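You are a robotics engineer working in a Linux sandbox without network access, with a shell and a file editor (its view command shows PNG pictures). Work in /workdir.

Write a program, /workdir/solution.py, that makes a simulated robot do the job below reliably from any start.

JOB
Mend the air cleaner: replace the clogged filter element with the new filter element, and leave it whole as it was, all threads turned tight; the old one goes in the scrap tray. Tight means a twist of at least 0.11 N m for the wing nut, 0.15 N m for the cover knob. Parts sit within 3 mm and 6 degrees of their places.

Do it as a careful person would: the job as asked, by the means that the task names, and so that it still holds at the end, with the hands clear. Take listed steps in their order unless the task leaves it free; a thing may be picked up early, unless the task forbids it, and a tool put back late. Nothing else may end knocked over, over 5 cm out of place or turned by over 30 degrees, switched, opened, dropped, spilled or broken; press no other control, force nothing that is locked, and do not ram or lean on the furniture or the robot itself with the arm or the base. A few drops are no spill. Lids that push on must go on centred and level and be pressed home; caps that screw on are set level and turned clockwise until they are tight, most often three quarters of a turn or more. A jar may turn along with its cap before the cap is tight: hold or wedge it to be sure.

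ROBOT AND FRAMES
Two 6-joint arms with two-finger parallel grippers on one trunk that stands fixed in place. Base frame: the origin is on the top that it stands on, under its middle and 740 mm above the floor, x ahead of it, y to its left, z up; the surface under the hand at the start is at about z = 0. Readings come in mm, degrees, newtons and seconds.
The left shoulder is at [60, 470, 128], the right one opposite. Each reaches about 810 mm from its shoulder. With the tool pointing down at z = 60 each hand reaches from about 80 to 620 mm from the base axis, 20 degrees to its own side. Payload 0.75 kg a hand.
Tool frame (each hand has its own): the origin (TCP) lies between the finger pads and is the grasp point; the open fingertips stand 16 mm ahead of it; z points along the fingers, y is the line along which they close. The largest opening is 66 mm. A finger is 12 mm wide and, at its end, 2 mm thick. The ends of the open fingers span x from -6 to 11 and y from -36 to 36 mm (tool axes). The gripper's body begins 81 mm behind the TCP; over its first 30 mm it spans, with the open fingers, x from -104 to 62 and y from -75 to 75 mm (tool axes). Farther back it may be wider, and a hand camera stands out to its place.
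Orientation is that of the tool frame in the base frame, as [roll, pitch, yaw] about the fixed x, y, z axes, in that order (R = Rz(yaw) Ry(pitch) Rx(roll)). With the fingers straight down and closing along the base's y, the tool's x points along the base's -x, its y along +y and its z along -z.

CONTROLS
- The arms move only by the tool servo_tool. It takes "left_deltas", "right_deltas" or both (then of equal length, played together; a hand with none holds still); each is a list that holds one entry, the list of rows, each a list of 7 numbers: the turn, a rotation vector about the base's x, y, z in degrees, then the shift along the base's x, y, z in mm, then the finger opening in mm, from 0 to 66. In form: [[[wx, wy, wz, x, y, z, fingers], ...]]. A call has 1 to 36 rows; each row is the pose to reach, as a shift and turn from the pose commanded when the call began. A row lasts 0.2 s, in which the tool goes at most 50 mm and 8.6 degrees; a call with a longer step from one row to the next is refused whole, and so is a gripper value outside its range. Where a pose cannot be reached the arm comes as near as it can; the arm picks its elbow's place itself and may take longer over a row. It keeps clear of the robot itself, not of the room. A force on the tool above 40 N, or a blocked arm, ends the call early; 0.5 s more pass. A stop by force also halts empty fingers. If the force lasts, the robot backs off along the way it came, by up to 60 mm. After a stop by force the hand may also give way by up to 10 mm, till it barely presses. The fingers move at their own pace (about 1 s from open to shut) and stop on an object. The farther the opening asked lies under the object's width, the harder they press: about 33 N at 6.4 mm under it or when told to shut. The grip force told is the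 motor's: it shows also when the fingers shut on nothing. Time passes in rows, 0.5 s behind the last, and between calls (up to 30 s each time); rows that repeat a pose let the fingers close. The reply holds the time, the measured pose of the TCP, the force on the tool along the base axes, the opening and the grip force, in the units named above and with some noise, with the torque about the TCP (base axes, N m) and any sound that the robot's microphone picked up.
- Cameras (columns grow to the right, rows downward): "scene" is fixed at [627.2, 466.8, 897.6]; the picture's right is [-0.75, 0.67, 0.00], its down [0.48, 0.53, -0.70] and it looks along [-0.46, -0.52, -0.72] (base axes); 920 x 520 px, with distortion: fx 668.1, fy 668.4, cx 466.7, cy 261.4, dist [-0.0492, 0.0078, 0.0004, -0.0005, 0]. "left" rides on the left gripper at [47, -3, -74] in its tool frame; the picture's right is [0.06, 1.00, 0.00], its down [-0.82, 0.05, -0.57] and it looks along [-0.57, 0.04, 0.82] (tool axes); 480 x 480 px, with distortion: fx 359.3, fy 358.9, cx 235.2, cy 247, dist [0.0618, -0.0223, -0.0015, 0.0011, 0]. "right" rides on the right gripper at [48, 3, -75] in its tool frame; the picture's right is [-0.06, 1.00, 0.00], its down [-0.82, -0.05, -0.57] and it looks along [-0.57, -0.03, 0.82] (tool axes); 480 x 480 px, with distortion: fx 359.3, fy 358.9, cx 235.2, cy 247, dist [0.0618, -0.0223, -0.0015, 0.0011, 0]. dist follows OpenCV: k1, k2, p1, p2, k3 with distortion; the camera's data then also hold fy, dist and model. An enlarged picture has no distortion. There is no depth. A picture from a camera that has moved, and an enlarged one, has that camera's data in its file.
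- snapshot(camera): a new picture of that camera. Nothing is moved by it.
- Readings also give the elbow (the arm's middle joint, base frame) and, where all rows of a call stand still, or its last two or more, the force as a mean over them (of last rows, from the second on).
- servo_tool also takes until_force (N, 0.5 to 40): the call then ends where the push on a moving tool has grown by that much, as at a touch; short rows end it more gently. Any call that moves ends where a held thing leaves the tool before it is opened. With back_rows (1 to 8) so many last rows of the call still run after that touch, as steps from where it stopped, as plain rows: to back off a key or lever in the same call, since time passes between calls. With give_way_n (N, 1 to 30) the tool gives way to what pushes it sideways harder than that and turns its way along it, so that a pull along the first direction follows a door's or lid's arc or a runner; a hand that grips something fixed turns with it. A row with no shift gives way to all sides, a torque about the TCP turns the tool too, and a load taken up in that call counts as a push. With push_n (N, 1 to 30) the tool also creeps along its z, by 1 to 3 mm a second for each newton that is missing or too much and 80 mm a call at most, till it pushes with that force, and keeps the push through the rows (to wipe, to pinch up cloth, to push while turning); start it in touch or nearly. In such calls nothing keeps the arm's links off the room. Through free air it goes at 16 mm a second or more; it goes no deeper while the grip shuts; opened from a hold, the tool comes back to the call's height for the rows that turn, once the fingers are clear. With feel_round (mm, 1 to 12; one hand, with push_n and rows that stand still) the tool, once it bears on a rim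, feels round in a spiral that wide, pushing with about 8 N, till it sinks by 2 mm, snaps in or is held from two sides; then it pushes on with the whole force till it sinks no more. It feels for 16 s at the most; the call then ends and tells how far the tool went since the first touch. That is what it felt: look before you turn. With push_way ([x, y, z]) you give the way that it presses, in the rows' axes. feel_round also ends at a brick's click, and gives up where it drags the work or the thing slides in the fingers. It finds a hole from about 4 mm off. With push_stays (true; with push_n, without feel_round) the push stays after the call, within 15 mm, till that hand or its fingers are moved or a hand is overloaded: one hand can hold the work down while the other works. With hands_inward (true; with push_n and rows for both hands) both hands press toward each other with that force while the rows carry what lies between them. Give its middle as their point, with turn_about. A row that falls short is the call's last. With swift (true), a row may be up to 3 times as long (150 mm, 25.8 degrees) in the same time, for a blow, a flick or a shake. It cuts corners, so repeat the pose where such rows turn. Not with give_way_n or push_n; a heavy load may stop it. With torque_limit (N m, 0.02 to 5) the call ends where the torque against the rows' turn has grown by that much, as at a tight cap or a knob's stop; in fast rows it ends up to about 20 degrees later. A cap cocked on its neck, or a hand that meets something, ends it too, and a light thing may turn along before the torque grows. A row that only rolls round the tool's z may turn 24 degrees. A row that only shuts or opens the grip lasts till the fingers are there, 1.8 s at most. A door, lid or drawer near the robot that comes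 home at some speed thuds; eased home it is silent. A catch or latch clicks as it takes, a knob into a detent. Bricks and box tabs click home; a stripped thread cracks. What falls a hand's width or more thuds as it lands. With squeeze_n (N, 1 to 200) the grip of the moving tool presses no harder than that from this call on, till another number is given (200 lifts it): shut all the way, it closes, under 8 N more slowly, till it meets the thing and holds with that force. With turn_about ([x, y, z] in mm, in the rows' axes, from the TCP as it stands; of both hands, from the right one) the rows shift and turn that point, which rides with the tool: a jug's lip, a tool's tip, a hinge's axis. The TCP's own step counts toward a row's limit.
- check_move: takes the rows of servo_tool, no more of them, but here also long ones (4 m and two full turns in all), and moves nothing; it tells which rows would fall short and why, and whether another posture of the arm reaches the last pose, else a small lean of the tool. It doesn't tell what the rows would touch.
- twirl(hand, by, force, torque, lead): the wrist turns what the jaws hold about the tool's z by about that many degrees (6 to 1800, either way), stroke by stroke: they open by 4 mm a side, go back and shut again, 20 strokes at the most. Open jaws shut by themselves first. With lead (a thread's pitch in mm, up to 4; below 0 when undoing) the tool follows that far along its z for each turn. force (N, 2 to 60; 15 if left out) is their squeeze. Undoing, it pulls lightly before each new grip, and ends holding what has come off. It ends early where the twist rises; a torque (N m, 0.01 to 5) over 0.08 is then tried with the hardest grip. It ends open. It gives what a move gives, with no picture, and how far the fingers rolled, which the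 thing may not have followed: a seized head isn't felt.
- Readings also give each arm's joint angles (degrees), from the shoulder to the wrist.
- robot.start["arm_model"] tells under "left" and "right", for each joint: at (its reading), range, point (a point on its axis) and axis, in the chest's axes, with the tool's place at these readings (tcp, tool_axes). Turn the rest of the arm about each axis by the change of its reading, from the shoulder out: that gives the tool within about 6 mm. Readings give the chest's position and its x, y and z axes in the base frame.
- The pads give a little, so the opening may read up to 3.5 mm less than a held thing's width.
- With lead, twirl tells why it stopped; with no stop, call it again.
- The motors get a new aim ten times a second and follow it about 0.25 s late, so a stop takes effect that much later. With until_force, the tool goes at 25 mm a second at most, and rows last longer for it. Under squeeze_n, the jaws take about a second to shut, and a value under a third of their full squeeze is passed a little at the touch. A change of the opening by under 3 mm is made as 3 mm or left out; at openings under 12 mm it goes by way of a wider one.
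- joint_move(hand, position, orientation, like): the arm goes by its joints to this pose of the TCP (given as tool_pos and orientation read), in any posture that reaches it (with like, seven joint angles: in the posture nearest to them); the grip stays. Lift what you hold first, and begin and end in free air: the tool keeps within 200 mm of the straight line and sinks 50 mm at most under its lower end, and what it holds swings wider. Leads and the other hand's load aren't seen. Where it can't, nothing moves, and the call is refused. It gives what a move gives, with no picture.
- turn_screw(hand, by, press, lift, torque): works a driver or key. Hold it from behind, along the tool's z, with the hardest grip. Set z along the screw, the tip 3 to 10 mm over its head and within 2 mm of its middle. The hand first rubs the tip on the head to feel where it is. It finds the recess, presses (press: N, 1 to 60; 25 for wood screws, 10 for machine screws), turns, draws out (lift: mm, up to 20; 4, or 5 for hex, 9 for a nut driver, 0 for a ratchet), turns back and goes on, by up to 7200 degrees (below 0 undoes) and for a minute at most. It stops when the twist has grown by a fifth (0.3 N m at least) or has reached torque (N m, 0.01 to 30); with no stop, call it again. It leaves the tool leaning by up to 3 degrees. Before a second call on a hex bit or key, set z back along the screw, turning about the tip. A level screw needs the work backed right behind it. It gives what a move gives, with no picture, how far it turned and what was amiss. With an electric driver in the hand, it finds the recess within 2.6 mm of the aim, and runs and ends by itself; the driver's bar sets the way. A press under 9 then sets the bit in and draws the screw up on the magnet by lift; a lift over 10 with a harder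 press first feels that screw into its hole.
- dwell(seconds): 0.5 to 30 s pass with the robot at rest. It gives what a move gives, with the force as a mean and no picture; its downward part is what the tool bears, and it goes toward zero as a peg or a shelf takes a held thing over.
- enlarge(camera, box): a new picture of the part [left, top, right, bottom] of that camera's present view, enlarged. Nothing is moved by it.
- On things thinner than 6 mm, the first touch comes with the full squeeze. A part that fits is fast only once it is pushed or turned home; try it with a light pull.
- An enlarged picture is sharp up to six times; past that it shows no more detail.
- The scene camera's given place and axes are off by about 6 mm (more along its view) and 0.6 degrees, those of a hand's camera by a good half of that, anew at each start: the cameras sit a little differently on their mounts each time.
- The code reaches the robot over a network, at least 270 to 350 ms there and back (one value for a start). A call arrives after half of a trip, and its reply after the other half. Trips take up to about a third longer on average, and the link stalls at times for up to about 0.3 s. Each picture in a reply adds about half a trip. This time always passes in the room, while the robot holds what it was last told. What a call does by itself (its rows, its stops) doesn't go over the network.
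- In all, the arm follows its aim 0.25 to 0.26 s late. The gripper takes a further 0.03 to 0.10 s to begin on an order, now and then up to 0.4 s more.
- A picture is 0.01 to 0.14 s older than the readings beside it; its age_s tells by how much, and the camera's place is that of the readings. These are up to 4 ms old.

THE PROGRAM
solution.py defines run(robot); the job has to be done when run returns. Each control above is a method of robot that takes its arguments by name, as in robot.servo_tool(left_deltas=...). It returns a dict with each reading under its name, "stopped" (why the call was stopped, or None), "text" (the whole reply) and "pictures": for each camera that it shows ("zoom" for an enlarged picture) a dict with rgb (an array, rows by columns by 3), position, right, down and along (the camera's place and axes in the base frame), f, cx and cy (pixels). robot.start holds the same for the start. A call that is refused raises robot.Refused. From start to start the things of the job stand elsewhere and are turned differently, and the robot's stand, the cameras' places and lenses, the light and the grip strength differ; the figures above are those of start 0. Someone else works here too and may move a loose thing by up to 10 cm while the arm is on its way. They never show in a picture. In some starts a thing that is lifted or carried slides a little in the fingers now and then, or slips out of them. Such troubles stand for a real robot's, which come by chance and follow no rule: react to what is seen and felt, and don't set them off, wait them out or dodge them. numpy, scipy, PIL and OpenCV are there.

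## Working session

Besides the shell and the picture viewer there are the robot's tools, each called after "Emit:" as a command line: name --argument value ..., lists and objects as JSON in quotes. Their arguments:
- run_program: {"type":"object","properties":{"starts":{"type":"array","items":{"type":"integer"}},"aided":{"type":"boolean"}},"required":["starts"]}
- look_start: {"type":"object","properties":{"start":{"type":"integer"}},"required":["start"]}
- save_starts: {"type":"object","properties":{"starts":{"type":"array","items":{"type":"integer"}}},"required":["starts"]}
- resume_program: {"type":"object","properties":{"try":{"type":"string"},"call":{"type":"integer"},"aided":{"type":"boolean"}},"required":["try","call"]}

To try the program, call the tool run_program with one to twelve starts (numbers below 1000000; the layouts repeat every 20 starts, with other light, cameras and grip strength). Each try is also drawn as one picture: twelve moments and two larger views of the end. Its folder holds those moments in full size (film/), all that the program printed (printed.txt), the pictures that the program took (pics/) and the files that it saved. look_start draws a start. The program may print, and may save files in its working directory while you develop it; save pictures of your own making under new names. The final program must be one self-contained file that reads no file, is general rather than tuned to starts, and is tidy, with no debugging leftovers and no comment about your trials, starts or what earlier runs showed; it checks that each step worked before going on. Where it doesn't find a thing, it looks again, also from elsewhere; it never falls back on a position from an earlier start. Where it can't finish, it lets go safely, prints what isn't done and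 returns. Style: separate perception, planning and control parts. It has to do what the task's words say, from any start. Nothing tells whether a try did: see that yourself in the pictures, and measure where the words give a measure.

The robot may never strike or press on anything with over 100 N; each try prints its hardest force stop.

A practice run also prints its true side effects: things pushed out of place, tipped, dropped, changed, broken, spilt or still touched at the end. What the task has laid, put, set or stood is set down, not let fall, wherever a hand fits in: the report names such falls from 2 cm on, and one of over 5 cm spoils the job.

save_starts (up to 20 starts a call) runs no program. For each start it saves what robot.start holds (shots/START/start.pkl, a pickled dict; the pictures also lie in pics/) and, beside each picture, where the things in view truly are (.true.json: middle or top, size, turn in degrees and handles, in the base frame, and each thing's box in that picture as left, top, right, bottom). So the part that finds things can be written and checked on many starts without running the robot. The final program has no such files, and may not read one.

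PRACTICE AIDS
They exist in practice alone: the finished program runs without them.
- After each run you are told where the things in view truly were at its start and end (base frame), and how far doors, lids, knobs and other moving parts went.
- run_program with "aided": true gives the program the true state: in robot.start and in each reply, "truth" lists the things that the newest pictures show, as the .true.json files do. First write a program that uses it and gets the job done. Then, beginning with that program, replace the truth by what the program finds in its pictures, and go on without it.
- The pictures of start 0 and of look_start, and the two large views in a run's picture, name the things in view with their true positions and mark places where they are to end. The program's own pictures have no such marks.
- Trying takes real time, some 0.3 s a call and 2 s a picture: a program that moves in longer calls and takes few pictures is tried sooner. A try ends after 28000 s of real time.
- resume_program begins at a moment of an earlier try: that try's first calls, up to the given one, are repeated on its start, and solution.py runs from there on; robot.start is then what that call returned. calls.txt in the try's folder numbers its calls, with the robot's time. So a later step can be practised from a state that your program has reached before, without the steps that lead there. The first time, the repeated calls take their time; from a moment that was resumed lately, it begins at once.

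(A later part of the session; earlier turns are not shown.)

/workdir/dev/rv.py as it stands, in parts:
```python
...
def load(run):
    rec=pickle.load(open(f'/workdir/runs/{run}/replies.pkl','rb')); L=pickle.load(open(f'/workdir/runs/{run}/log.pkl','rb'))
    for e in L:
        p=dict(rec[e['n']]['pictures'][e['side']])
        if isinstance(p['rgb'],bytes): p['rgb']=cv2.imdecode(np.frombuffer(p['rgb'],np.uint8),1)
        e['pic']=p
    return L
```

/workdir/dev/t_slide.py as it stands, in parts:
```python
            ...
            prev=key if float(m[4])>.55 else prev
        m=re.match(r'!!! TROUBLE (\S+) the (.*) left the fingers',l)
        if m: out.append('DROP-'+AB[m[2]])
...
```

Emit:
run_program --starts '[720,722,723,725,726,727,729,731,732,733,736,738]' --aided true

```text
start 720: the program ran to its end; ended at 1997 s after 1323 calls; force stops 0; side effects: none; picture: runs/063_start720/film.png
truly, at the start (base frame, mm): new filter element middle [122.0, -273.0, 23.0], turned 36.0 degrees; air cleaner cover middle [170.0, -70.0, 68.0], turned 90.0 degrees; cover knob middle [170.0, -70.0, 121.0], turned 90.0 degrees; scrap top [50.0, 200.0, 4.0], turned 90.0 degrees
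truly, at the end (base frame, mm): new filter element middle [171.0, -69.0, 49.0], turned 90.0 degrees; foam sleeve middle [170.0, -70.0, 43.0], turned 90.0 degrees; sealing washer middle [40.0, -227.0, 4.0], turned 90.0 degrees; wide washer middle [240.0, -308.0, 2.0], turned 91.0 degrees; air cleaner cover middle [351.0, -160.0, 42.0], turned 90.0 degrees; wing nut middle [49.0, -167.0, 9.0], turned -111.0 degrees; cover knob middle [230.0, -230.0, 11.0], turned -113.0 degrees; clogged filter element middle [301.0, 5.0, 23.0], turned 103.0 degrees; scrap top [50.0, 200.0, 4.0], turned 90.0 degrees; scrap tray middle [50.0, 200.0, 15.0], turned 90.0 degrees

start 722: the program ran to its end; ended at 1945 s after 1227 calls; force stops 0; side effects: none; picture: runs/063_start722/film.png
truly, at the start (base frame, mm): new filter element middle [54.0, -270.0, 23.0], turned -132.0 degrees; air cleaner cover middle [120.0, -120.0, 68.0], turned 90.0 degrees; cover knob middle [120.0, -120.0, 121.0], turned 90.0 degrees; scrap top [0.0, 150.0, 4.0], turned 90.0 degrees
truly, at the end (base frame, mm): new filter element middle [235.0, -161.0, 23.0], turned -106.0 degrees; foam sleeve middle [119.0, -122.0, 43.0], turned 90.0 degrees; sealing washer middle [285.0, -292.0, 4.0], turned 90.0 degrees; wide washer middle [247.0, -42.0, 2.0], turned 90.0 degrees; air cleaner cover middle [296.0, -192.0, 42.0], turned 87.0 degrees; wing nut middle [225.0, -292.0, 9.0], turned 90.0 degrees; cover knob middle [165.0, -283.0, 11.0], turned -114.0 degrees; clogged filter element middle [159.0, 58.0, 23.0], turned 90.0 degrees; scrap top [0.0, 150.0, 4.0], turned 90.0 degrees; scrap tray middle [0.0, 150.0, 15.0], turned 90.0 degrees

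start 723: the program ran to its end; ended at 2216 s after 1363 calls; force stops 0; side effects: none; picture: runs/063_start723/film.png
truly, at the start (base frame, mm): new filter element middle [213.0, 212.0, 23.0], turned -123.0 degrees; air cleaner cover middle [180.0, 20.0, 68.0], turned -90.0 degrees; cover knob middle [180.0, 20.0, 121.0], turned -90.0 degrees; scrap top [300.0, -250.0, 4.0], turned -90.0 degrees; leaflet middle [503.0, 149.0, 133.0], turned -108.0 degrees; scrap tray middle [300.0, -250.0, 15.0], turned -90.0 degrees
truly, at the end (base frame, mm): new filter element middle [70.0, 23.0, 23.0], turned -72.0 degrees; foam sleeve middle [180.0, 20.0, 43.0], turned -90.0 degrees; sealing washer middle [37.0, 238.0, 4.0], turned -90.0 degrees; wide washer middle [108.0, 247.0, 2.0], turned -95.0 degrees; air cleaner cover middle [330.0, 187.0, 42.0], turned -90.0 degrees; wing nut middle [57.0, 167.0, 9.0], turned -110.0 degrees; cover knob middle [118.0, 178.0, 11.0], turned 109.0 degrees; clogged filter element middle [286.0, 38.0, 23.0], turned -90.0 degrees; scrap top [300.0, -250.0, 4.0], turned -90.0 degrees; scrap tray middle [300.0, -250.0, 15.0], turned -90.0 degrees; leaflet middle [503.0, 149.0, 133.0], turned -108.0 degrees

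start 725: the program ran to its end; ended at 2260 s after 1365 calls; force stops 0; side effects: none; picture: runs/063_start725/film.png
truly, at the start (base frame, mm): new filter element middle [307.0, -102.0, 23.0], turned -172.0 degrees; air cleaner cover middle [170.0, -20.0, 68.0], turned 90.0 degrees; cover knob middle [170.0, -20.0, 121.0], turned 90.0 degrees; scrap tray middle [50.0, 250.0, 15.0], turned 90.0 degrees
truly, at the end (base frame, mm): new filter element middle [62.0, -69.0, 23.0], turned -117.0 degrees; foam sleeve middle [170.0, -20.0, 43.0], turned 90.0 degrees; sealing washer middle [166.0, -250.0, 4.0], turned 90.0 degrees; wide washer middle [305.0, -182.0, 2.0], turned 90.0 degrees; air cleaner cover middle [46.0, -242.0, 42.0], turned 90.0 degrees; wing nut middle [236.0, -179.0, 9.0], turned -110.0 degrees; cover knob middle [166.0, -181.0, 11.0], turned -113.0 degrees; clogged filter element middle [295.0, 10.0, 23.0], turned 90.0 degrees; scrap top [50.0, 250.0, 4.0], turned 90.0 degrees; scrap tray middle [50.0, 250.0, 15.0], turned 90.0 degrees

start 726: the program ran to its end; ended at 1780 s after 1026 calls; force stops 0; side effects: none; picture: runs/063_start726/film.png
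truly, at the start (base frame, mm): new filter element middle [338.0, 220.0, 23.0], turned 36.0 degrees; air cleaner cover middle [230.0, 70.0, 68.0], turned -90.0 degrees; cover knob middle [230.0, 70.0, 121.0], turned -90.0 degrees; scrap top [350.0, -200.0, 4.0], turned -90.0 degrees; leaflet middle [522.0, 190.0, 133.0], turned -90.0 degrees; scrap tray middle [350.0, -200.0, 15.0], turned -90.0 degrees
truly, at the end (base frame, mm): new filter element middle [112.0, 24.0, 23.0], turned 101.0 degrees; foam sleeve middle [228.0, 70.0, 43.0], turned -90.0 degrees; sealing washer middle [298.0, 298.0, 4.0], turned -89.0 degrees; wide washer middle [227.0, 298.0, 2.0], turned -96.0 degrees; air cleaner cover middle [65.0, 169.0, 42.0], turned -91.0 degrees; cover knob middle [226.0, 228.0, 11.0], turned 94.0 degrees; clogged filter element middle [345.0, -12.0, 23.0], turned -90.0 degrees; scrap top [350.0, -200.0, 4.0], turned -90.0 degrees; scrap tray middle [350.0, -200.0, 15.0], turned -90.0 degrees; leaflet middle [522.0, 190.0, 133.0], turned -90.0 degrees

start 727: the program ran to its end; ended at 1639 s after 1090 calls; force stops 0; side effects: none; picture: runs/063_start727/film.png
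truly, at the start (base frame, mm): new filter element middle [370.0, 182.0, 23.0], turned -126.0 degrees; air cleaner cover middle [230.0, 70.0, 68.0], turned -90.0 degrees; cover knob middle [230.0, 70.0, 121.0], turned -90.0 degrees; scrap top [350.0, -200.0, 4.0], turned -90.0 degrees; scrap tray middle [350.0, -200.0, 15.0], turned -90.0 degrees; leaflet middle [627.0, 146.0, 133.0], turned -88.0 degrees
truly, at the end (base frame, mm): new filter element middle [230.0, 70.0, 49.0], turned -90.0 degrees; foam sleeve middle [230.0, 70.0, 43.0], turned -90.0 degrees; sealing washer middle [158.0, 261.0, 4.0], turned -89.0 degrees; wide washer middle [359.0, 91.0, 2.0], turned -90.0 degrees; air cleaner cover middle [67.0, 163.0, 42.0], turned -91.0 degrees; wing nut middle [299.0, 232.0, 9.0], turned -111.0 degrees; cover knob middle [229.0, 232.0, 11.0], turned 94.0 degrees; clogged filter element middle [358.0, -7.0, 23.0], turned -90.0 degrees; scrap top [350.0, -200.0, 4.0], turned -90.0 degrees; scrap tray middle [350.0, -200.0, 15.0], turned -90.0 degrees

start 729: the program ran to its end; ended at 1753 s after 1180 calls; force stops 0; side effects: none; picture: runs/063_start729/film.png
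truly, at the start (base frame, mm): new filter element middle [299.0, 342.0, 23.0], turned -97.0 degrees; air cleaner cover middle [180.0, 20.0, 68.0], turned -90.0 degrees; cover knob middle [180.0, 20.0, 121.0], turned -90.0 degrees; scrap top [300.0, -250.0, 4.0], turned -90.0 degrees; scrap tray middle [300.0, -250.0, 15.0], turned -90.0 degrees; leaflet middle [544.0, -98.0, 133.0], turned -81.0 degrees
truly, at the end (base frame, mm): new filter element middle [181.0, 20.0, 49.0], turned 90.0 degrees; foam sleeve middle [180.0, 21.0, 43.0], turned -90.0 degrees; sealing washer middle [306.0, 149.0, 4.0], turned -90.0 degrees; wide washer middle [307.0, 78.0, 2.0], turned -90.0 degrees; air cleaner cover middle [57.0, 240.0, 42.0], turned -90.0 degrees; wing nut middle [238.0, 177.0, 9.0], turned -91.0 degrees; cover knob middle [177.0, 180.0, 11.0], turned 107.0 degrees; clogged filter element middle [307.0, -21.0, 23.0], turned -91.0 degrees; scrap top [300.0, -250.0, 4.0], turned -90.0 degrees; scrap tray middle [300.0, -250.0, 15.0], turned -90.0 degrees

start 731: the program ran to its end; ended at 1873 s after 1259 calls; force stops 0; side effects: none; picture: runs/063_start731/film.png
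truly, at the start (base frame, mm): new filter element middle [64.0, -262.0, 23.0], turned 171.0 degrees; air cleaner cover middle [220.0, -20.0, 68.0], turned 90.0 degrees; cover knob middle [220.0, -20.0, 121.0], turned 90.0 degrees; scrap tray middle [100.0, 250.0, 15.0], turned 90.0 degrees
truly, at the end (base frame, mm): new filter element middle [220.0, -19.0, 49.0], turned 90.0 degrees; foam sleeve middle [219.0, -20.0, 43.0], turned 90.0 degrees; sealing washer middle [220.0, -247.0, 4.0], turned 89.0 degrees; wide washer middle [90.0, -176.0, 2.0], turned 90.0 degrees; air cleaner cover middle [380.0, -168.0, 42.0], turned 90.0 degrees; wing nut middle [160.0, -178.0, 9.0], turned 96.0 degrees; cover knob middle [221.0, -177.0, 11.0], turned -107.0 degrees; clogged filter element middle [340.0, -8.0, 23.0], turned 90.0 degrees; scrap top [100.0, 250.0, 4.0], turned 90.0 degrees; scrap tray middle [100.0, 250.0, 15.0], turned 90.0 degrees

start 732: the program ran to its end; ended at 1720 s after 1160 calls; force stops 0; side effects: none; picture: runs/063_start732/film.png
truly, at the start (base frame, mm): new filter element middle [229.0, 246.0, 23.0], turned 56.0 degrees; air cleaner cover middle [230.0, 70.0, 68.0], turned -90.0 degrees; cover knob middle [230.0, 70.0, 121.0], turned -90.0 degrees; scrap top [350.0, -200.0, 4.0], turned -90.0 degrees; scrap tray middle [350.0, -200.0, 15.0], turned -90.0 degrees; leaflet middle [561.0, -10.0, 133.0], turned -87.0 degrees
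truly, at the end (base frame, mm): new filter element middle [230.0, 69.0, 49.0], turned 90.0 degrees; foam sleeve middle [230.0, 70.0, 43.0], turned -90.0 degrees; sealing washer middle [234.0, 335.0, 4.0], turned -90.0 degrees; wide washer middle [344.0, 306.0, 2.0], turned -90.0 degrees; air cleaner cover middle [62.0, 165.0, 42.0], turned -90.0 degrees; wing nut middle [324.0, 225.0, 9.0], turned -90.0 degrees; cover knob middle [369.0, 140.0, 11.0], turned 86.0 degrees; clogged filter element middle [352.0, -4.0, 23.0], turned -90.0 degrees; scrap top [350.0, -200.0, 4.0], turned -90.0 degrees; scrap tray middle [350.0, -200.0, 15.0], turned -90.0 degrees

start 733: the program ran to its end; ended at 2055 s after 1298 calls; force stops 0; side effects: none; picture: runs/063_start733/film.png
truly, at the start (base frame, mm): new filter element middle [251.0, 271.0, 23.0], turned -35.0 degrees; air cleaner cover middle [130.0, -30.0, 68.0], turned -90.0 degrees; cover knob middle [130.0, -30.0, 121.0], turned -90.0 degrees; scrap top [250.0, -300.0, 4.0], turned -90.0 degrees; leaflet middle [461.0, -89.0, 133.0], turned -79.0 degrees; scrap tray middle [250.0, -300.0, 15.0], turned -90.0 degrees
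truly, at the end (base frame, mm): new filter element middle [213.0, -43.0, 23.0], turned -90.0 degrees; foam sleeve middle [126.0, -30.0, 43.0], turned -90.0 degrees; sealing washer middle [246.0, 103.0, 4.0], turned -105.0 degrees; wide washer middle [247.0, 183.0, 2.0], turned -90.0 degrees; air cleaner cover middle [117.0, 255.0, 42.0], turned -90.0 degrees; wing nut middle [195.0, 122.0, 9.0], turned -88.0 degrees; cover knob middle [136.0, 125.0, 11.0], turned 112.0 degrees; clogged filter element middle [259.0, -7.0, 23.0], turned -87.0 degrees; scrap top [250.0, -300.0, 4.0], turned -90.0 degrees; scrap tray middle [250.0, -300.0, 15.0], turned -90.0 degrees; leaflet middle [461.0, -89.0, 133.0], turned -79.0 degrees

start 736: the program ran to its end; ended at 2424 s after 1562 calls; force stops 0; side effects: none; picture: runs/063_start736/film.png
truly, at the start (base frame, mm): new filter element middle [295.0, -177.0, 23.0], turned 80.0 degrees; air cleaner cover middle [220.0, -20.0, 68.0], turned 90.0 degrees; cover knob middle [220.0, -20.0, 121.0], turned 90.0 degrees; scrap top [100.0, 250.0, 4.0], turned 90.0 degrees; scrap tray middle [100.0, 250.0, 15.0], turned 90.0 degrees
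truly, at the end (base frame, mm): new filter element middle [296.0, 23.0, 31.0], turned 88.0 degrees; foam sleeve middle [220.0, -20.0, 43.0], turned 91.0 degrees; sealing washer middle [384.0, -163.0, 4.0], turned 90.0 degrees; wide washer middle [195.0, -253.0, 2.0], turned 90.0 degrees; air cleaner cover middle [53.0, -173.0, 42.0], turned 90.0 degrees; wing nut middle [365.0, -93.0, 9.0], turned -111.0 degrees; cover knob middle [203.0, -183.0, 11.0], turned -106.0 degrees; clogged filter element middle [346.0, 6.0, 23.0], turned 88.0 degrees; scrap top [100.0, 250.0, 4.0], turned 90.0 degrees; scrap tray middle [100.0, 250.0, 15.0], turned 90.0 degrees

start 738: the program ran to its end; ended at 1137 s after 753 calls; force stops 0; side effects: none; picture: runs/063_start738/film.png
truly, at the start (base frame, mm): new filter element middle [328.0, 159.0, 23.0], turned 93.0 degrees; air cleaner cover middle [180.0, 120.0, 68.0], turned -90.0 degrees; cover knob middle [180.0, 120.0, 121.0], turned -90.0 degrees; scrap top [300.0, -150.0, 4.0], turned -90.0 degrees; scrap tray middle [300.0, -150.0, 15.0], turned -90.0 degrees; leaflet middle [551.0, 183.0, 133.0], turned -90.0 degrees
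truly, at the end (base frame, mm): new filter element middle [356.0, 187.0, 23.0], turned -11.0 degrees; foam sleeve middle [179.0, 121.0, 43.0], turned -90.0 degrees; sealing washer middle [301.0, 63.0, 4.0], turned -90.0 degrees; wide washer middle [18.0, 311.0, 2.0], turned 108.0 degrees; air cleaner cover middle [292.0, 333.0, 42.0], turned -91.0 degrees; cover knob middle [182.0, 285.0, 11.0], turned 102.0 degrees; clogged filter element middle [171.0, -57.0, 23.0], turned -90.0 degrees; scrap top [300.0, -150.0, 4.0], turned -90.0 degrees; leaflet middle [551.0, 183.0, 133.0], turned -90.0 degrees; scrap tray middle [300.0, -150.0, 15.0], turned -90.0 degrees
```

```bash
cd /workdir; for d in runs/063_*; do echo "== ${d#*start}"; grep "###\|!!! TR\|FAILED\|DONE" $d/dev.txt | grep -v "injected\|### tumble" | sed -e 's/new filter element//' -e 's/!!! TROUBLE//' -e "s/'centre': //; s/'yaw': //; s/'tilt'://" -e 's/<recover.*do_next_step[^ ]*//; s/<stand_up<recover//; s/### //' | cut -c1-125 | awk '{k=substr($0,1,28); if(k!=p && k!=q) print; q=p; p=k}' | head -14; done
```

```text
== 720
UPSET side call 610
seek  toppled [ 135.56 -263.05 22.82] yaw -118 tilt 0 call 687 true {[136.0, -263.0, 23.0], 62.0,  90}
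closed end 725 False 1137 0.031648435
closed end 792 True 1095 0.9300737
RESULT side setbacks 1 [132.0, -263.0, 23.0] tilt 0
UPSET tipped call 792
seek  toppled [277.45 -84.7 23.58] yaw -97 tilt 3 call 870 true {[279.0, -84.0, 23.0], 82.0,  90}
closed end 907 True 1248 0.9088747
RESULT tipped setbacks 1 [148.0, -219.0, 23.0] tilt 0
UPSET level call 907
seek  upright [253.27 -45.61 28.97] yaw -76 tilt 14 call 985 true {[254.0, -45.0, 29.0], 103.0,  15}
 pick<move_to_room the fingers are not around the 
seek  upright [253.65 -45.62 28.4 ] yaw -76 tilt 13 call 1051 true {[254.0, -45.0, 29.0], 103.0,  15}
closed end 1085 True 1173 0.90804577
== 722
UPSET over call 638
 see_on_bench<pick<fetch<tumble the  is not where it was
seek  upright [ -28.13 -284.43 24.26] yaw 46 tilt 0 call 693 true {[-30.0, -284.0, 23.0], -135.0,  0}
closed end 697 True 1199 0.92562884
RESULT over setbacks 1 [-30.0, -284.0, 23.0] tilt 0
UPSET tipped call 697
seek  toppled [ 232.95 -122.98 22.51] yaw -115 tilt 3 call 778 true {[233.0, -123.0, 23.0], -116.0,  90}
closed end 847 True 1130 0.92846775
RESULT tipped setbacks 1 [343.0, -56.0, 23.0] tilt 0
UPSET level call 847
seek  toppled [ 234.44 -164.13 22.35] yaw -105 tilt 0 call 921 true {[235.0, -161.0, 23.0], -106.0,  90}
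 see_on_bench<stand_up the  is not where it was
seek  toppled [ 234.13 -163.29 22.33] yaw 75 tilt 0 call 971 true {[235.0, -161.0, 23.0], -106.0,  90}
seek  toppled [ 234.02 -163.78 22.3 ] yaw -105 tilt 0 call 1021 true {[235.0, -161.0, 23.0], -106.0,  90}
== 723
UPSET over call 614
seek  upright [266.35 311.79 24.81] yaw 120 tilt 0 call 726 true {[269.0, 312.0, 23.0], -62.0,  90}
closed end 730 False 1156 0.05597176
closed end 805 True 1214 0.9427432
RESULT over setbacks 1 [267.0, 311.0, 23.0] tilt 0
UPSET tipped call 805
seek  toppled [71.13 23. 23.27] yaw -71 tilt 2 call 886 true {[70.0, 23.0, 23.0], -72.0,  90}
 pick<move_to_room<fetch<tumble the fingers are not around the 
seek  toppled [71.23 22.79 22.36] yaw -71 tilt 0 call 960 true {[70.0, 23.0, 23.0], -72.0,  90}
seek  toppled [71.2 23.06 22.81] yaw -71 tilt 1 call 1037 true {[70.0, 23.0, 23.0], -72.0,  90}
seek  toppled [70.92 22.81 23. ] yaw -71 tilt 3 call 1112 true {[70.0, 23.0, 23.0], -72.0,  90}
seek  toppled [70.91 22.68 22.38] yaw -71 tilt 2 call 1190 true {[70.0, 23.0, 23.0], -72.0,  90}
seek  toppled [71.09 22.65 22.89] yaw -71 tilt 1 call 1265 true {[70.0, 23.0, 23.0], -72.0,  90}
seek  toppled [71.3 22.86 22.69] yaw -71 tilt 2 call 1340 true {[70.0, 23.0, 23.0], -72.0,  90}
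== 725
UPSET over call 611
seek  upright [ 321.88 -256.35 23.84] yaw -174 tilt 0 call 723 true {[326.0, -257.0, 23.0], -174.0,  90}
closed end 727 False 1193 0.014278228
closed end 796 True 1151 0.9280452
RESULT over setbacks 1 [325.0, -252.0, 23.0] tilt 0
UPSET tipped call 796
seek  toppled [ 62.81 -68.25 22.8 ] yaw -117 tilt 2 call 875 true {[62.0, -69.0, 23.0], -117.0,  90}
 pick<move_to_room<fetch<tumble the fingers are not around the 
seek  toppled [ 62.97 -68.13 22.91] yaw -117 tilt 1 call 954 true {[62.0, -69.0, 23.0], -117.0,  90}
seek  toppled [ 62.78 -68.34 23.12] yaw -117 tilt 1 call 1031 true {[62.0, -69.0, 23.0], -117.0,  90}
seek  toppled [ 63.14 -67.96 23.4 ] yaw -117 tilt 1 call 1106 true {[62.0, -69.0, 23.0], -117.0,  90}
seek  toppled [ 63.33 -68.15 22.93] yaw -117 tilt 2 call 1183 true {[62.0, -69.0, 23.0], -117.0,  90}
seek  toppled [ 63.02 -67.9 23.09] yaw -117 tilt 1 call 1262 true {[62.0, -69.0, 23.0], -117.0,  90}
seek  toppled [ 63.21 -67.84 22.66] yaw -117 tilt 2 call 1341 true {[62.0, -69.0, 23.0], -117.0,  90}
== 726
UPSET over call 604
 plan_tumble<upset<do_next_step<att there is no room to turn the  over
seek  upright [337.13 219.66 24.4 ] yaw 36 tilt 0 call 644 true {[338.0, 220.0, 23.0], 36.0,  0}
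closed end 648 True 1178 0.9265865
RESULT over setbacks 1 [338.0, 220.0, 23.0] tilt 0
UPSET tipped call 648
seek  toppled [112.39 25.25 22.24] yaw 101 tilt 0 call 720 true {[112.0, 24.0, 23.0], 101.0,  90}
 plan_tumble<stand_up there is no room to turn the  over
seek  toppled [112.69 24.55 22. ] yaw -79 tilt 0 call 770 true {[112.0, 24.0, 23.0], 101.0,  90}
seek  toppled [112.7 24.87 21.86] yaw -79 tilt 0 call 820 true {[112.0, 24.0, 23.0], 101.0,  90}
seek  toppled [112.71 24.82 22.1 ] yaw -79 tilt 0 call 870 true {[112.0, 24.0, 23.0], 101.0,  90}
seek  toppled [112.74 24.62 21.86] yaw -79 tilt 0 call 920 true {[112.0, 24.0, 23.0], 101.0,  90}
seek  toppled [112.75 24.96 21.96] yaw -79 tilt 0 call 970 true {[112.0, 24.0, 23.0], 101.0,  90}
seek  toppled [113.17 24.84 21.93] yaw -79 tilt 0 call 1020 true {[112.0, 24.0, 23.0], 101.0,  90}
== 727
UPSET over call 610
seek  upright [374.44 200.44 23.91] yaw 167 tilt 0 call 726 true {[376.0, 199.0, 23.0], -13.0,  180}
closed end 730 False 1192 0.042058274
closed end 800 True 1229 0.89718443
RESULT over setbacks 1 [376.0, 202.0, 23.0] tilt 0
UPSET tipped call 800
seek  toppled [118.38 71.6 22.2 ] yaw -93 tilt 3 call 880 true {[117.0, 71.0, 23.0], -93.0,  90}
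closed end 918 True 1231 0.89878964
RESULT tipped setbacks 1 [378.0, 192.0, 23.0] tilt 0
UPSET level call 918
seek  upright [142.48 120.89 21.47] yaw -99 tilt 1 call 997 true {[142.0, 121.0, 23.0], -99.0,  0}
closed end 1000 True 1155 0.90626395
RESULT level setbacks 1 [142.0, 121.0, 23.0] tilt 0
DONE 1633.9
== 729
UPSET side call 590
seek  toppled [309.47 313.1 21.58] yaw -177 tilt 0 call 667 true {[310.0, 313.0, 23.0], 3.0,  90}
closed end 707 True 1101 0.91643006
RESULT side setbacks 1 [319.0, 290.0, 23.0] tilt 0
UPSET tipped call 707
seek  toppled [ 77.19 -47.83 22.84] yaw 51 tilt 0 call 776 true {[76.0, -48.0, 23.0], 50.0,  90}
closed end 822 True 1094 0.9209527
RESULT tipped setbacks 1 [186.0, 268.0, 23.0] tilt 0
UPSET level call 822
seek  toppled [83.52 61.63 22.23] yaw -70 tilt 1 call 910 true {[83.0, 63.0, 23.0], 110.0,  90}
closed end 959 True 1092 0.9212711
RESULT level setbacks 1 [187.0, 270.0, 23.0] tilt 0
 slide_on<install<do_next_step<att the  catches on the foam sleeve
seek  upright [181.61 282.47 23.03] yaw 89 tilt 0 call 1097 true {[181.0, 282.0, 23.0], 88.0,  0}
== 731
UPSET over call 575
seek  upright [ 134.68 -256.75 24.55] yaw -143 tilt 0 call 688 true {[135.0, -257.0, 23.0], 36.0,  180}
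closed end 692 False 1240 0.0489205
closed end 766 True 1353 0.92061514
RESULT over setbacks 1 [147.0, -273.0, 23.0] tilt 0
UPSET tipped call 766
seek  upright [134.93 -56.75 28.99] yaw -109 tilt 12 call 849 true {[135.0, -57.0, 29.0], 71.0,  14}
closed end 884 True 1219 0.82162744
RESULT tipped setbacks 1 [141.0, -278.0, 23.0] tilt 0
UPSET level call 884
 play<play<travel<fly the  left the fingers
seek  upright [ 107.72 -276.14 24.3 ] yaw -93 tilt 0 call 956 true {[108.0, -276.0, 23.0], 87.0,  0}
closed end 960 True 1255 0.89458686
RESULT level setbacks 1 [108.0, -276.0, 23.0] tilt 0
== 732
UPSET side call 600
seek  toppled [187.79 247.43 21.76] yaw 115 tilt 0 call 678 true {[188.0, 247.0, 23.0], 115.0,  90}
closed end 719 False 1092 0.0071275444
closed end 791 True 1059 0.9398711
RESULT side setbacks 1 [193.0, 249.0, 23.0] tilt 0
UPSET tipped call 791
seek  toppled [355.23 86.53 23.02] yaw 159 tilt 0 call 860 true {[355.0, 87.0, 23.0], 159.0,  90}
closed end 906 True 1179 0.9145981
RESULT tipped setbacks 1 [455.0, 278.0, 23.0] tilt 0
UPSET level call 906
seek  toppled [105.09 37.7 22.42] yaw 79 tilt 0 call 980 true {[104.0, 37.0, 23.0], 79.0,  90}
closed end 1046 True 1209 0.9288731
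RESULT level setbacks 1 [153.0, 241.0, 23.0] tilt 0
 see_on_bench<pick<fetch<install the  is not where it was
== 733
UPSET side call 586
seek  toppled [256.56 280.6 21.08] yaw 101 tilt 0 call 668 true {[257.0, 279.0, 23.0], -79.0,  90}
closed end 708 False 1089 0.008420242
closed end 778 True 1270 0.90374553
RESULT side setbacks 1 [261.0, 272.0, 23.0] tilt 0
UPSET tipped call 778
seek  toppled [213.63 -42.07 23.41] yaw -89 tilt 3 call 856 true {[213.0, -42.0, 23.0], -90.0,  90}
 pick<fetch<tumble<tu the fingers ran into something at the 
seek  toppled [213.47 -42.5 23.9 ] yaw -89 tilt 3 call 927 true {[213.0, -42.0, 23.0], -90.0,  90}
seek  toppled [213.37 -42.32 23.75] yaw -89 tilt 3 call 997 true {[213.0, -43.0, 23.0], -90.0,  90}
seek  toppled [213.19 -42.33 23.66] yaw -89 tilt 2 call 1068 true {[213.0, -43.0, 23.0], -90.0,  90}
seek  toppled [213.55 -42.67 23.32] yaw -89 tilt 3 call 1139 true {[213.0, -43.0, 23.0], -90.0,  90}
seek  toppled [213.54 -42.55 23.88] yaw -89 tilt 3 call 1210 true {[213.0, -43.0, 23.0], -90.0,  90}
seek  toppled [213.8 -42.58 23.38] yaw -89 tilt 4 call 1281 true {[213.0, -43.0, 23.0], -90.0,  90}
== 736
 play<play<glide<lift_off the clogged filter element left the fingers
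UPSET over call 654
 see_on_bench<pick<fetch<tumble the  is not where it was
seek  toppled [ 304.55 -273.18 22.08] yaw -149 tilt 0 call 743 true {[305.0, -273.0, 23.0], 31.0,  90}
closed end 781 False 1091 0.0010164098
closed end 848 True 1091 0.92649984
RESULT over setbacks 1 [293.0, -283.0, 23.0] tilt 0
UPSET tipped call 848
 play<play<travel<fly the  left the fingers
seek  toppled [ 342. -298.13 21.79] yaw -88 tilt 0 call 921 true {[343.0, -297.0, 23.0], 92.0,  90}
 play<play<go_straight<rise the  left the fingers
seek  toppled [ 338.4 -299.14 21.93] yaw -88 tilt 0 call 994 true {[340.0, -298.0, 23.0], 91.0,  90}
closed end 1033 True 1102 0.9243738
RESULT tipped setbacks 2 [354.0, -276.0, 23.0] tilt 0
== 738
 play<play<travel<fly the wide washer left the fingers
seek wide washer upright [ 17.84 311.97 1.07] yaw 90 tilt 0 call 521 true {[18.0, 311.0, 2.0], 108.0,  180}
UPSET side call 614
seek  toppled [361.56 204.58 22.33] yaw 171 tilt 0 call 696 true {[362.0, 207.0, 23.0], 171.0,  90}
closed end 744 True 3013 0.87295264
RESULT side setbacks 1 [356.0, 187.0, 23.0] tilt 0
UPSET tipped call 744
FAILED row 1 steps farther than a row can; nothing moved
```

```bash
cd /workdir
tail -12 runs/063_start738/dev.txt | cut -c1-200; echo; grep -n "UPSET level" runs/063_start736/dev.txt; awk '/UPSET level/{f=1} f' runs/063_start736/dev.txt | grep "###\|!!! TR\|FAILED" | cut -c1-160 | head -6; echo; awk '/UPSET tipped/{f=1} f' runs/063_start723/dev.txt | awk '/### seek/{c++} c==1' | grep -v "^SEE.*sightings" | cut -c1-190 | sed -n 4,26p
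```

```text
SEE new filter element see_on_bench<stand_up c0.94 s1.00 v0.88 [351.5 181.7 1.5] moved [-4.5 -6.4 1.5 0.2 -0.1 0.9] ERR [-1.1 -3.1 1.5] yaw 1.3 tilt 0.2/0
### closed end 744 True 3013 0.87295264
TRUE new filter element [356.0, 187.0, 23.0] yaw -11.0 tilt 0 [0.0, 46.0]
### RESULT side setbacks 1 [356.0, 187.0, 23.0] tilt 0
=== STEP upset new filter element call 744 t 1127.0
### UPSET tipped call 744
745 t1129 l travel<fly<view_from [344.2 142.6 139.8] h-11 tl57.8 lag [-1.8 0. -0.3] F [ 3 -6 -4] Tz -0.07 w 66.0  ['left hand out of reach, approached as far as the arm can: row 1 (row 1: joint 5 at i
746 t1130 l ANCHOR moved [ 0.3 0.1 1.4 -0.3 -0. -0.1] adrift False lag [-0.09 -1.53 -0.09 0.05 -0.08 -0.08]
FAILED row 1 steps farther than a row can; nothing moved
750 t1135 l travel<fly<withdraw [343.6 145.1 152.3] h-12 tl56.9 lag [-1.8 0. -0.3] F [ 8 -20 -1] Tz 0.2 w 66.0  ['left hand out of reach, approached as far as the arm can: row 1 (row 1: joint 5 at its
751 t1136 l ANCHOR moved [ 0.3 -0.3 -0.3 -0.2 0. -0.2] adrift False lag [-0.13 -1.73 -0.09 0.04 0. -0.08]
752 t1137 r travel<fly<withdraw [ 223.8 -385.9 294.1] h45 tl0.3 lag [ 0.1 -1.1 -0.3] F [-4 -2 -6] Tz 0.06 w 66.0  

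995:### UPSET level call 1033
### UPSET level call 1033
!!! TROUBLE upset<do_next_step<att<mend injected
### seek new filter element toppled [295.45 22.34 32.28] yaw -91 tilt 15 call 1115 true {'centre': [296.0, 23.0, 31.0], 'yaw': 89.0, 'tilt': 75}
!!! TROUBLE pick<move_to_room<recover<do_next_step the fingers are not around the new filter element
### seek new filter element toppled [295.94 22.75 30.97] yaw -91 tilt 16 call 1185 true {'centre': [296.0, 23.0, 31.0], 'yaw': 89.0, 'tilt': 75}
!!! TROUBLE pick<move_to_room<recover<do_next_step the fingers are not around the new filter element

### tumble False [300. 320. 0.] -61.592479964890906 call 889
TRUE new filter element [70.0, 23.0, 23.0] yaw -72.0 tilt 90 [0.0, 45.0]
890 t1344 l travel<fly<view_from [ 74.9 84.8 221.3] h-89 tl0.1 lag [-1.6 0.2 -0.6] F [ 1 -12 4] Tz -0.05 w 66.0  
893 t1349 l travel<fly<approach [ 83. -0.3 107.5] h-70 tl21.8 lag [-0.1 -0.3 -0.1] F [0 0 3] Tz -0.04 w 66.0  
894 t1350 l hover<approach<pick [ 83.1 -0.3 102. ] h-70 tl21.8 lag [-0.4 -0.1 -0.3] F [ 0 -2 2] Tz 0.01 w 66.0  ["left hand out of reach, approached as far as the arm can: row 1 (row 1: the 
895 t1351 l hover<approach<pick [ 82.9 -0.2 101.1] h-70 tl21.9 lag [-0.4 0. -0.3] F [ 0 -3 3] Tz -0.03 w 66.0  ["left hand out of reach, approached as far as the arm can: row 1 (row 1: the a
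896 t1352 l hover<approach<pick [ 83. -0.2 100.8] h-70 tl21.9 lag [-0.4 0. -0.3] F [0 5 2] Tz -0.01 w 66.0  ["left hand out of reach, approached as far as the arm can: row 1 (row 1: the arm 
SEE new filter element see_on_bench<pick c0.90 s0.78 v1.00 [75.7 20.4 1.9] moved [-0.9 1.2 0.8 0.1 -0. -0.5] ERR [0.2 1. 1.3] yaw -0.1 tilt 2.3/90
899 t1356 l go_straight<pick<move_to_room [83.5 1.8 89.7] h-71 tl22.0 lag [-2. 0. -0.3] F [ 2 -20 -1] Tz 0.0 w 66.0  ["left hand out of reach, approached as far as the arm can: row 2 (row 2:
900 t1357 l shift<pick<move_to_room [83.4 1.8 89.9] h-71 tl22.0 lag [-2. 0. -0.3] F [ 2 -19 0] Tz -0.01 w 66.0  ["left hand out of reach, approached as far as the arm can: row 1 (row 1: the 
901 t1358 l trim<shift<pick [78.8 13.5 95.6] h-71 tl25.9 lag [-1.6 -0.2 -0.2] F [ 1 -6 -2] Tz 0.05 w 66.0  
SEE new filter element see_on_bench<pick c0.91 s0.79 v1.00 [75.9 20.6 2.2] moved [0.2 0.2 0.3 0.1 0. 0. ] ERR [0.4 1.2 1.6] yaw -0.1 tilt 2.2/90
!!! TROUBLE pick<move_to_room<fetch<tumble the fingers are not around the new filter element
904 t1363 l travel<fly<view_from [186.8 20.9 130.9] h-89 tl0.3 lag [ 0. -0.2 -0.3] F [ 1 -2 4] Tz 0.02 w 66.0  
905 t1364 l ANCHOR moved [-0.3 -0.9 -2.2 -0.1 0.1 -0. ] adrift False lag [ 0.13 -0.15 -0.39 0.18 0.13 0.1 ]
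SEE new filter element sight_on_stud<seek_on_stud c0.00 s0.00 v0.00 [185.1 19.3 26. ] moved [0. 0. 0. 0. 0. 0.] 
SEE new filter element sight_on_stud<seek_on_stud c0.00 s0.00 v0.00 [185.1 19.3 26. ] moved [0. 0. 0. 0. 0. 0.] 
SEE new filter element sight_on_stud<seek_on_stud c0.00 s0.00 v0.00 [185.1 19.3 32. ] moved [0. 0. 0. 0. 0. 0.] 
SEE new filter element sight_on_stud<seek_on_stud c0.00 s0.00 v0.00 [185.1 19.3 38. ] moved [0. 0. 0. 0. 0. 0.] 
SEE new filter element sight_on_stud<seek_on_stud c0.00 s0.00 v0.00 [185.1 19.3 44. ] moved [0. 0. 0. 0. 0. 0.] 
SEE new filter element sight_on_stud<seek_on_stud c0.00 s0.00 v0.00 [185.1 19.3 50. ] moved [0. 0. 0. 0. 0. 0.] 
SEE new filter element sight_on_stud<seek_on_stud c0.00 s0.00 v0.00 [185.1 19.3 56. ] moved [0. 0. 0. 0. 0. 0.] 
SEE new filter element sight_on_stud<seek_on_stud c0.00 s0.00 v0.00 [185.1 19.3 62. ] moved [0. 0. 0. 0. 0. 0.] 
```

```bash
cd /workdir; python - <<'E'
import pickle,re
for run,ns in (('063_start738',range(736,746)),('063_start723',(894,899)),('063_start725',None)):
    rec=pickle.load(open(f'runs/{run}/replies.pkl','rb'))
    if ns is None: ns=[n for n,r in enumerate(rec) if 'out of reach' in r['text']][:2]
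    for n in ns:
        r=rec[n]; k=[k for k in r if k.endswith('joint angles')]
        m=[l for l in r['text'].split('\n') if 'out of reach' in l]
        if m or run.endswith('738') and k: print(run[-3:],n,r.get('left_joint angles') if run[-3:]!='725' else r.get('right_joint angles'),(m or [''])[0][60:330])
E
grep -n "^73[5-9]\|^74[0-3]" runs/063_start738/dev.txt | cut -c1-130; for s in 733 736; do echo; awk '/### seek.*toppled/{c++} c=='$([ $s = 733 ] && echo 2 || echo 4) runs/063_start$s/dev.txt | grep "pick" | cut -c1-150 | tail -9; done
```

```text
738 736 [59.9, 47.5, 0.0, 70.1, -39.1, 109.0, 50.9] 
738 737 [59.9, 47.6, 0.0, 70.1, -39.1, 109.0, 51.3] 
738 738 [60.0, 47.6, 0.0, 70.1, -39.2, 109.0, 51.3] 
738 739 [60.0, 47.6, 0.0, 70.1, -39.0, 108.9, 51.3] 
738 740 [62.9, 52.4, 0.0, 55.5, -39.5, 118.1, 46.9] 
738 741 [63.0, 48.1, 0.0, 50.5, -43.4, 125.5, 39.3] w 4 (row 4: joint 5 at its end (1 is at the shoulder); short by 25.0 mm and 0.0 degrees)
738 742 [63.0, 48.0, 0.0, 50.7, -43.2, 125.2, 39.4] 
738 743 [63.0, 48.0, 0.0, 50.8, -43.2, 125.1, 39.4] 
738 745 [63.0, 47.6, 0.0, 50.8, -43.5, 125.7, 38.5] w 1 (row 1: joint 5 at its end (1 is at the shoulder); short by 22.0 mm and 0.0 degrees)
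723 894 [85.1, 41.2, 0.0, 54.2, 9.4, 103.3, 15.3] w 1 (row 1: the arm would meet the robot's body; short by 4.0 mm and 0.0 degrees)
723 899 [85.1, 41.3, 0.0, 56.5, 9.2, 101.2, 14.8] w 2 (row 2: the arm would meet the robot's body; short by 8.0 mm and 0.0 degrees)
725 889 [96.9, 4.7, 0.0, 122.8, -21.1, 33.9, -128.6] ow 1 (row 1: the arm would meet the robot's body; short by 6.0 mm and 0.0 degrees)
725 968 [96.7, 4.7, 0.0, 122.6, -20.2, 33.9, -129.4] ow 1 (row 1: the arm would meet the robot's body; short by 7.0 mm and 0.0 degrees)
719:735 t1116 l glide<tumble<tu [355. 182.4 48.2] h-10 tl58.0 lag [-0.5 0.2 -0.3] F [0 0 3] Tz 0.12 w 45.2  
720:736 t1117 l glide<tumble<tu [355.1 182.3 44.4] h-10 tl58.0 lag [-0.5 0.3 -0.3] F [-1 -1 3] Tz 0.05 w 45.2  
721:737 t1118 l glide<tumble<tu [354.9 182.3 44.2] h-10 tl58.0 lag [-0.2 0.4 -0.7] F [-2 1 8] Tz 0.11 w 45.4  
722:738 t1120 l relax<release<tumble [354.9 182.2 44.1] h-10 tl58.0 lag [-1. -0.4 0. ] F [ 2 -2 1] Tz -0.01 w 45.2  
723:739 t1121 l grip<release<tumble [354.4 181.9 43.6] h-10 tl57.8 lag [-1. -0.5 0.1] F [ 2 -2 -1] Tz 0.09 w 58.4  
724:740 t1123 l go_straight<tumble<tu [345.9 140.5 68.2] h-10 tl57.7 lag [-0.2 -1.3 0.5] F [-8 16 1] Tz -0.08 w 58.2  
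725:741 t1124 l travel<fly<view_from [345.1 141.3 136.6] h-11 tl57.7 lag [-1.8 0. -0.3] F [ 1 1 -6] Tz -0.15 w 66.0  ['left hand o
726:742 t1126 l ANCHOR moved [ 0.2 -0.1 -1. -0.2 0.1 -0.1] adrift False lag [-0.09 -1.8 -0.13 -0.08 -0.01 -0.14]

864 t1265 l hover<approach<pick [210.1 -40.5 96.2] h-91 tl0.4 lag [-0.7 -0.4 0.1] F [-2 9 0] Tz 0.0 w 65.9  
865 t1266 l hover<approach<pick [211.3 -41.5 91.9] h-90 tl0.5 lag [-2.3 -0.2 0.1] F [ 5 -22 1] Tz -0.02 w 65.9  
866 t1267 l hover<approach<pick [210.5 -42.5 87.1] h-90 tl0.3 lag [-0.7 0.4 -0.3] F [ 0 -2 4] Tz 0.01 w 65.9  
SEE new filter element see_on_bench<pick c0.91 s0.77 v1.00 [209.8 -38.7 -0.3] moved [-1. 2.4 -1.1 0. 0. 1.1] ERR [-0.4 1.3 -0.9] yaw 0.1 tilt 3.3/90
869 t1270 l glide<pick<fetch [209.3 -39.5 74.9] h-89 tl0.6 lag [-0.5 -0.2 0.3] F [ 0 -1 4] Tz -0.03 w 65.9  
870 t1271 l glide<pick<fetch [210.2 -40.2 66.9] h-89 tl0.6 lag [-0.8 0.6 -0.4] F [ 1 -3 4] Tz -0.02 w 65.9  
871 t1272 l glide<pick<fetch [209.6 -39.8 61.6] h-89 tl0.7 lag [-0.3 0.5 -0.3] F [ 4 -10 13] Tz 0.02 w 65.9  
!!! TROUBLE pick<fetch<tumble<tu the fingers ran into something at the new filter element

SEE new filter element see_on_bench<pick c0.86 s0.83 v1.00 [296.5 18.3 8.5] moved [ 0.9 0.8 -2. -0. -0. -0.2] ERR [ 0.3 0.1 -0.8] yaw -0.3 tilt 14.9/7
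1122 t1661 r go_straight<pick<move_to_room [313.6 16.6 69.1] h89 tl14.8 lag [-2.6 0.7 -0.9] F [14 23 1] Tz 0.02 w 65.8  
1123 t1662 r shift<pick<move_to_room [313.3 16.7 68.5] h88 tl14.2 lag [-0.8 0. -0.4] F [11 15 10] Tz -0.01 w 65.8  
1124 t1663 r trim<shift<pick [312.9 16.1 69. ] h89 tl14.9 lag [-1. -0.2 0.3] F [12 17 6] Tz 0.12 w 66.1  
1125 t1664 r trim<shift<pick [306.7 17.5 71. ] h89 tl16.4 lag [-1.1 -0.2 -0.2] F [ 6 10 2] Tz 0.11 w 66.1  
1126 t1665 r trim<shift<pick [308. 16.4 69.9] h89 tl15.8 lag [-1.1 -0.6 -0.3] F [1 1 0] Tz 0.06 w 66.1  
1127 t1666 r trim<shift<pick [308.8 17.6 69.7] h89 tl15.6 lag [-1.1 -0.6 -0.2] F [ 0 -1 -1] Tz 0.08 w 66.1  
SEE new filter element see_on_bench<pick c0.87 s0.75 v1.00 [296.3 17.3 8.2] moved [-0.1 -1. -0.3 -0.1 -0. -0.1] ERR [ 0.1 -0.8 -1.1] yaw -0.4 tilt 14.
!!! TROUBLE pick<move_to_room<recover<do_next_step the fingers are not around the new filter element
```

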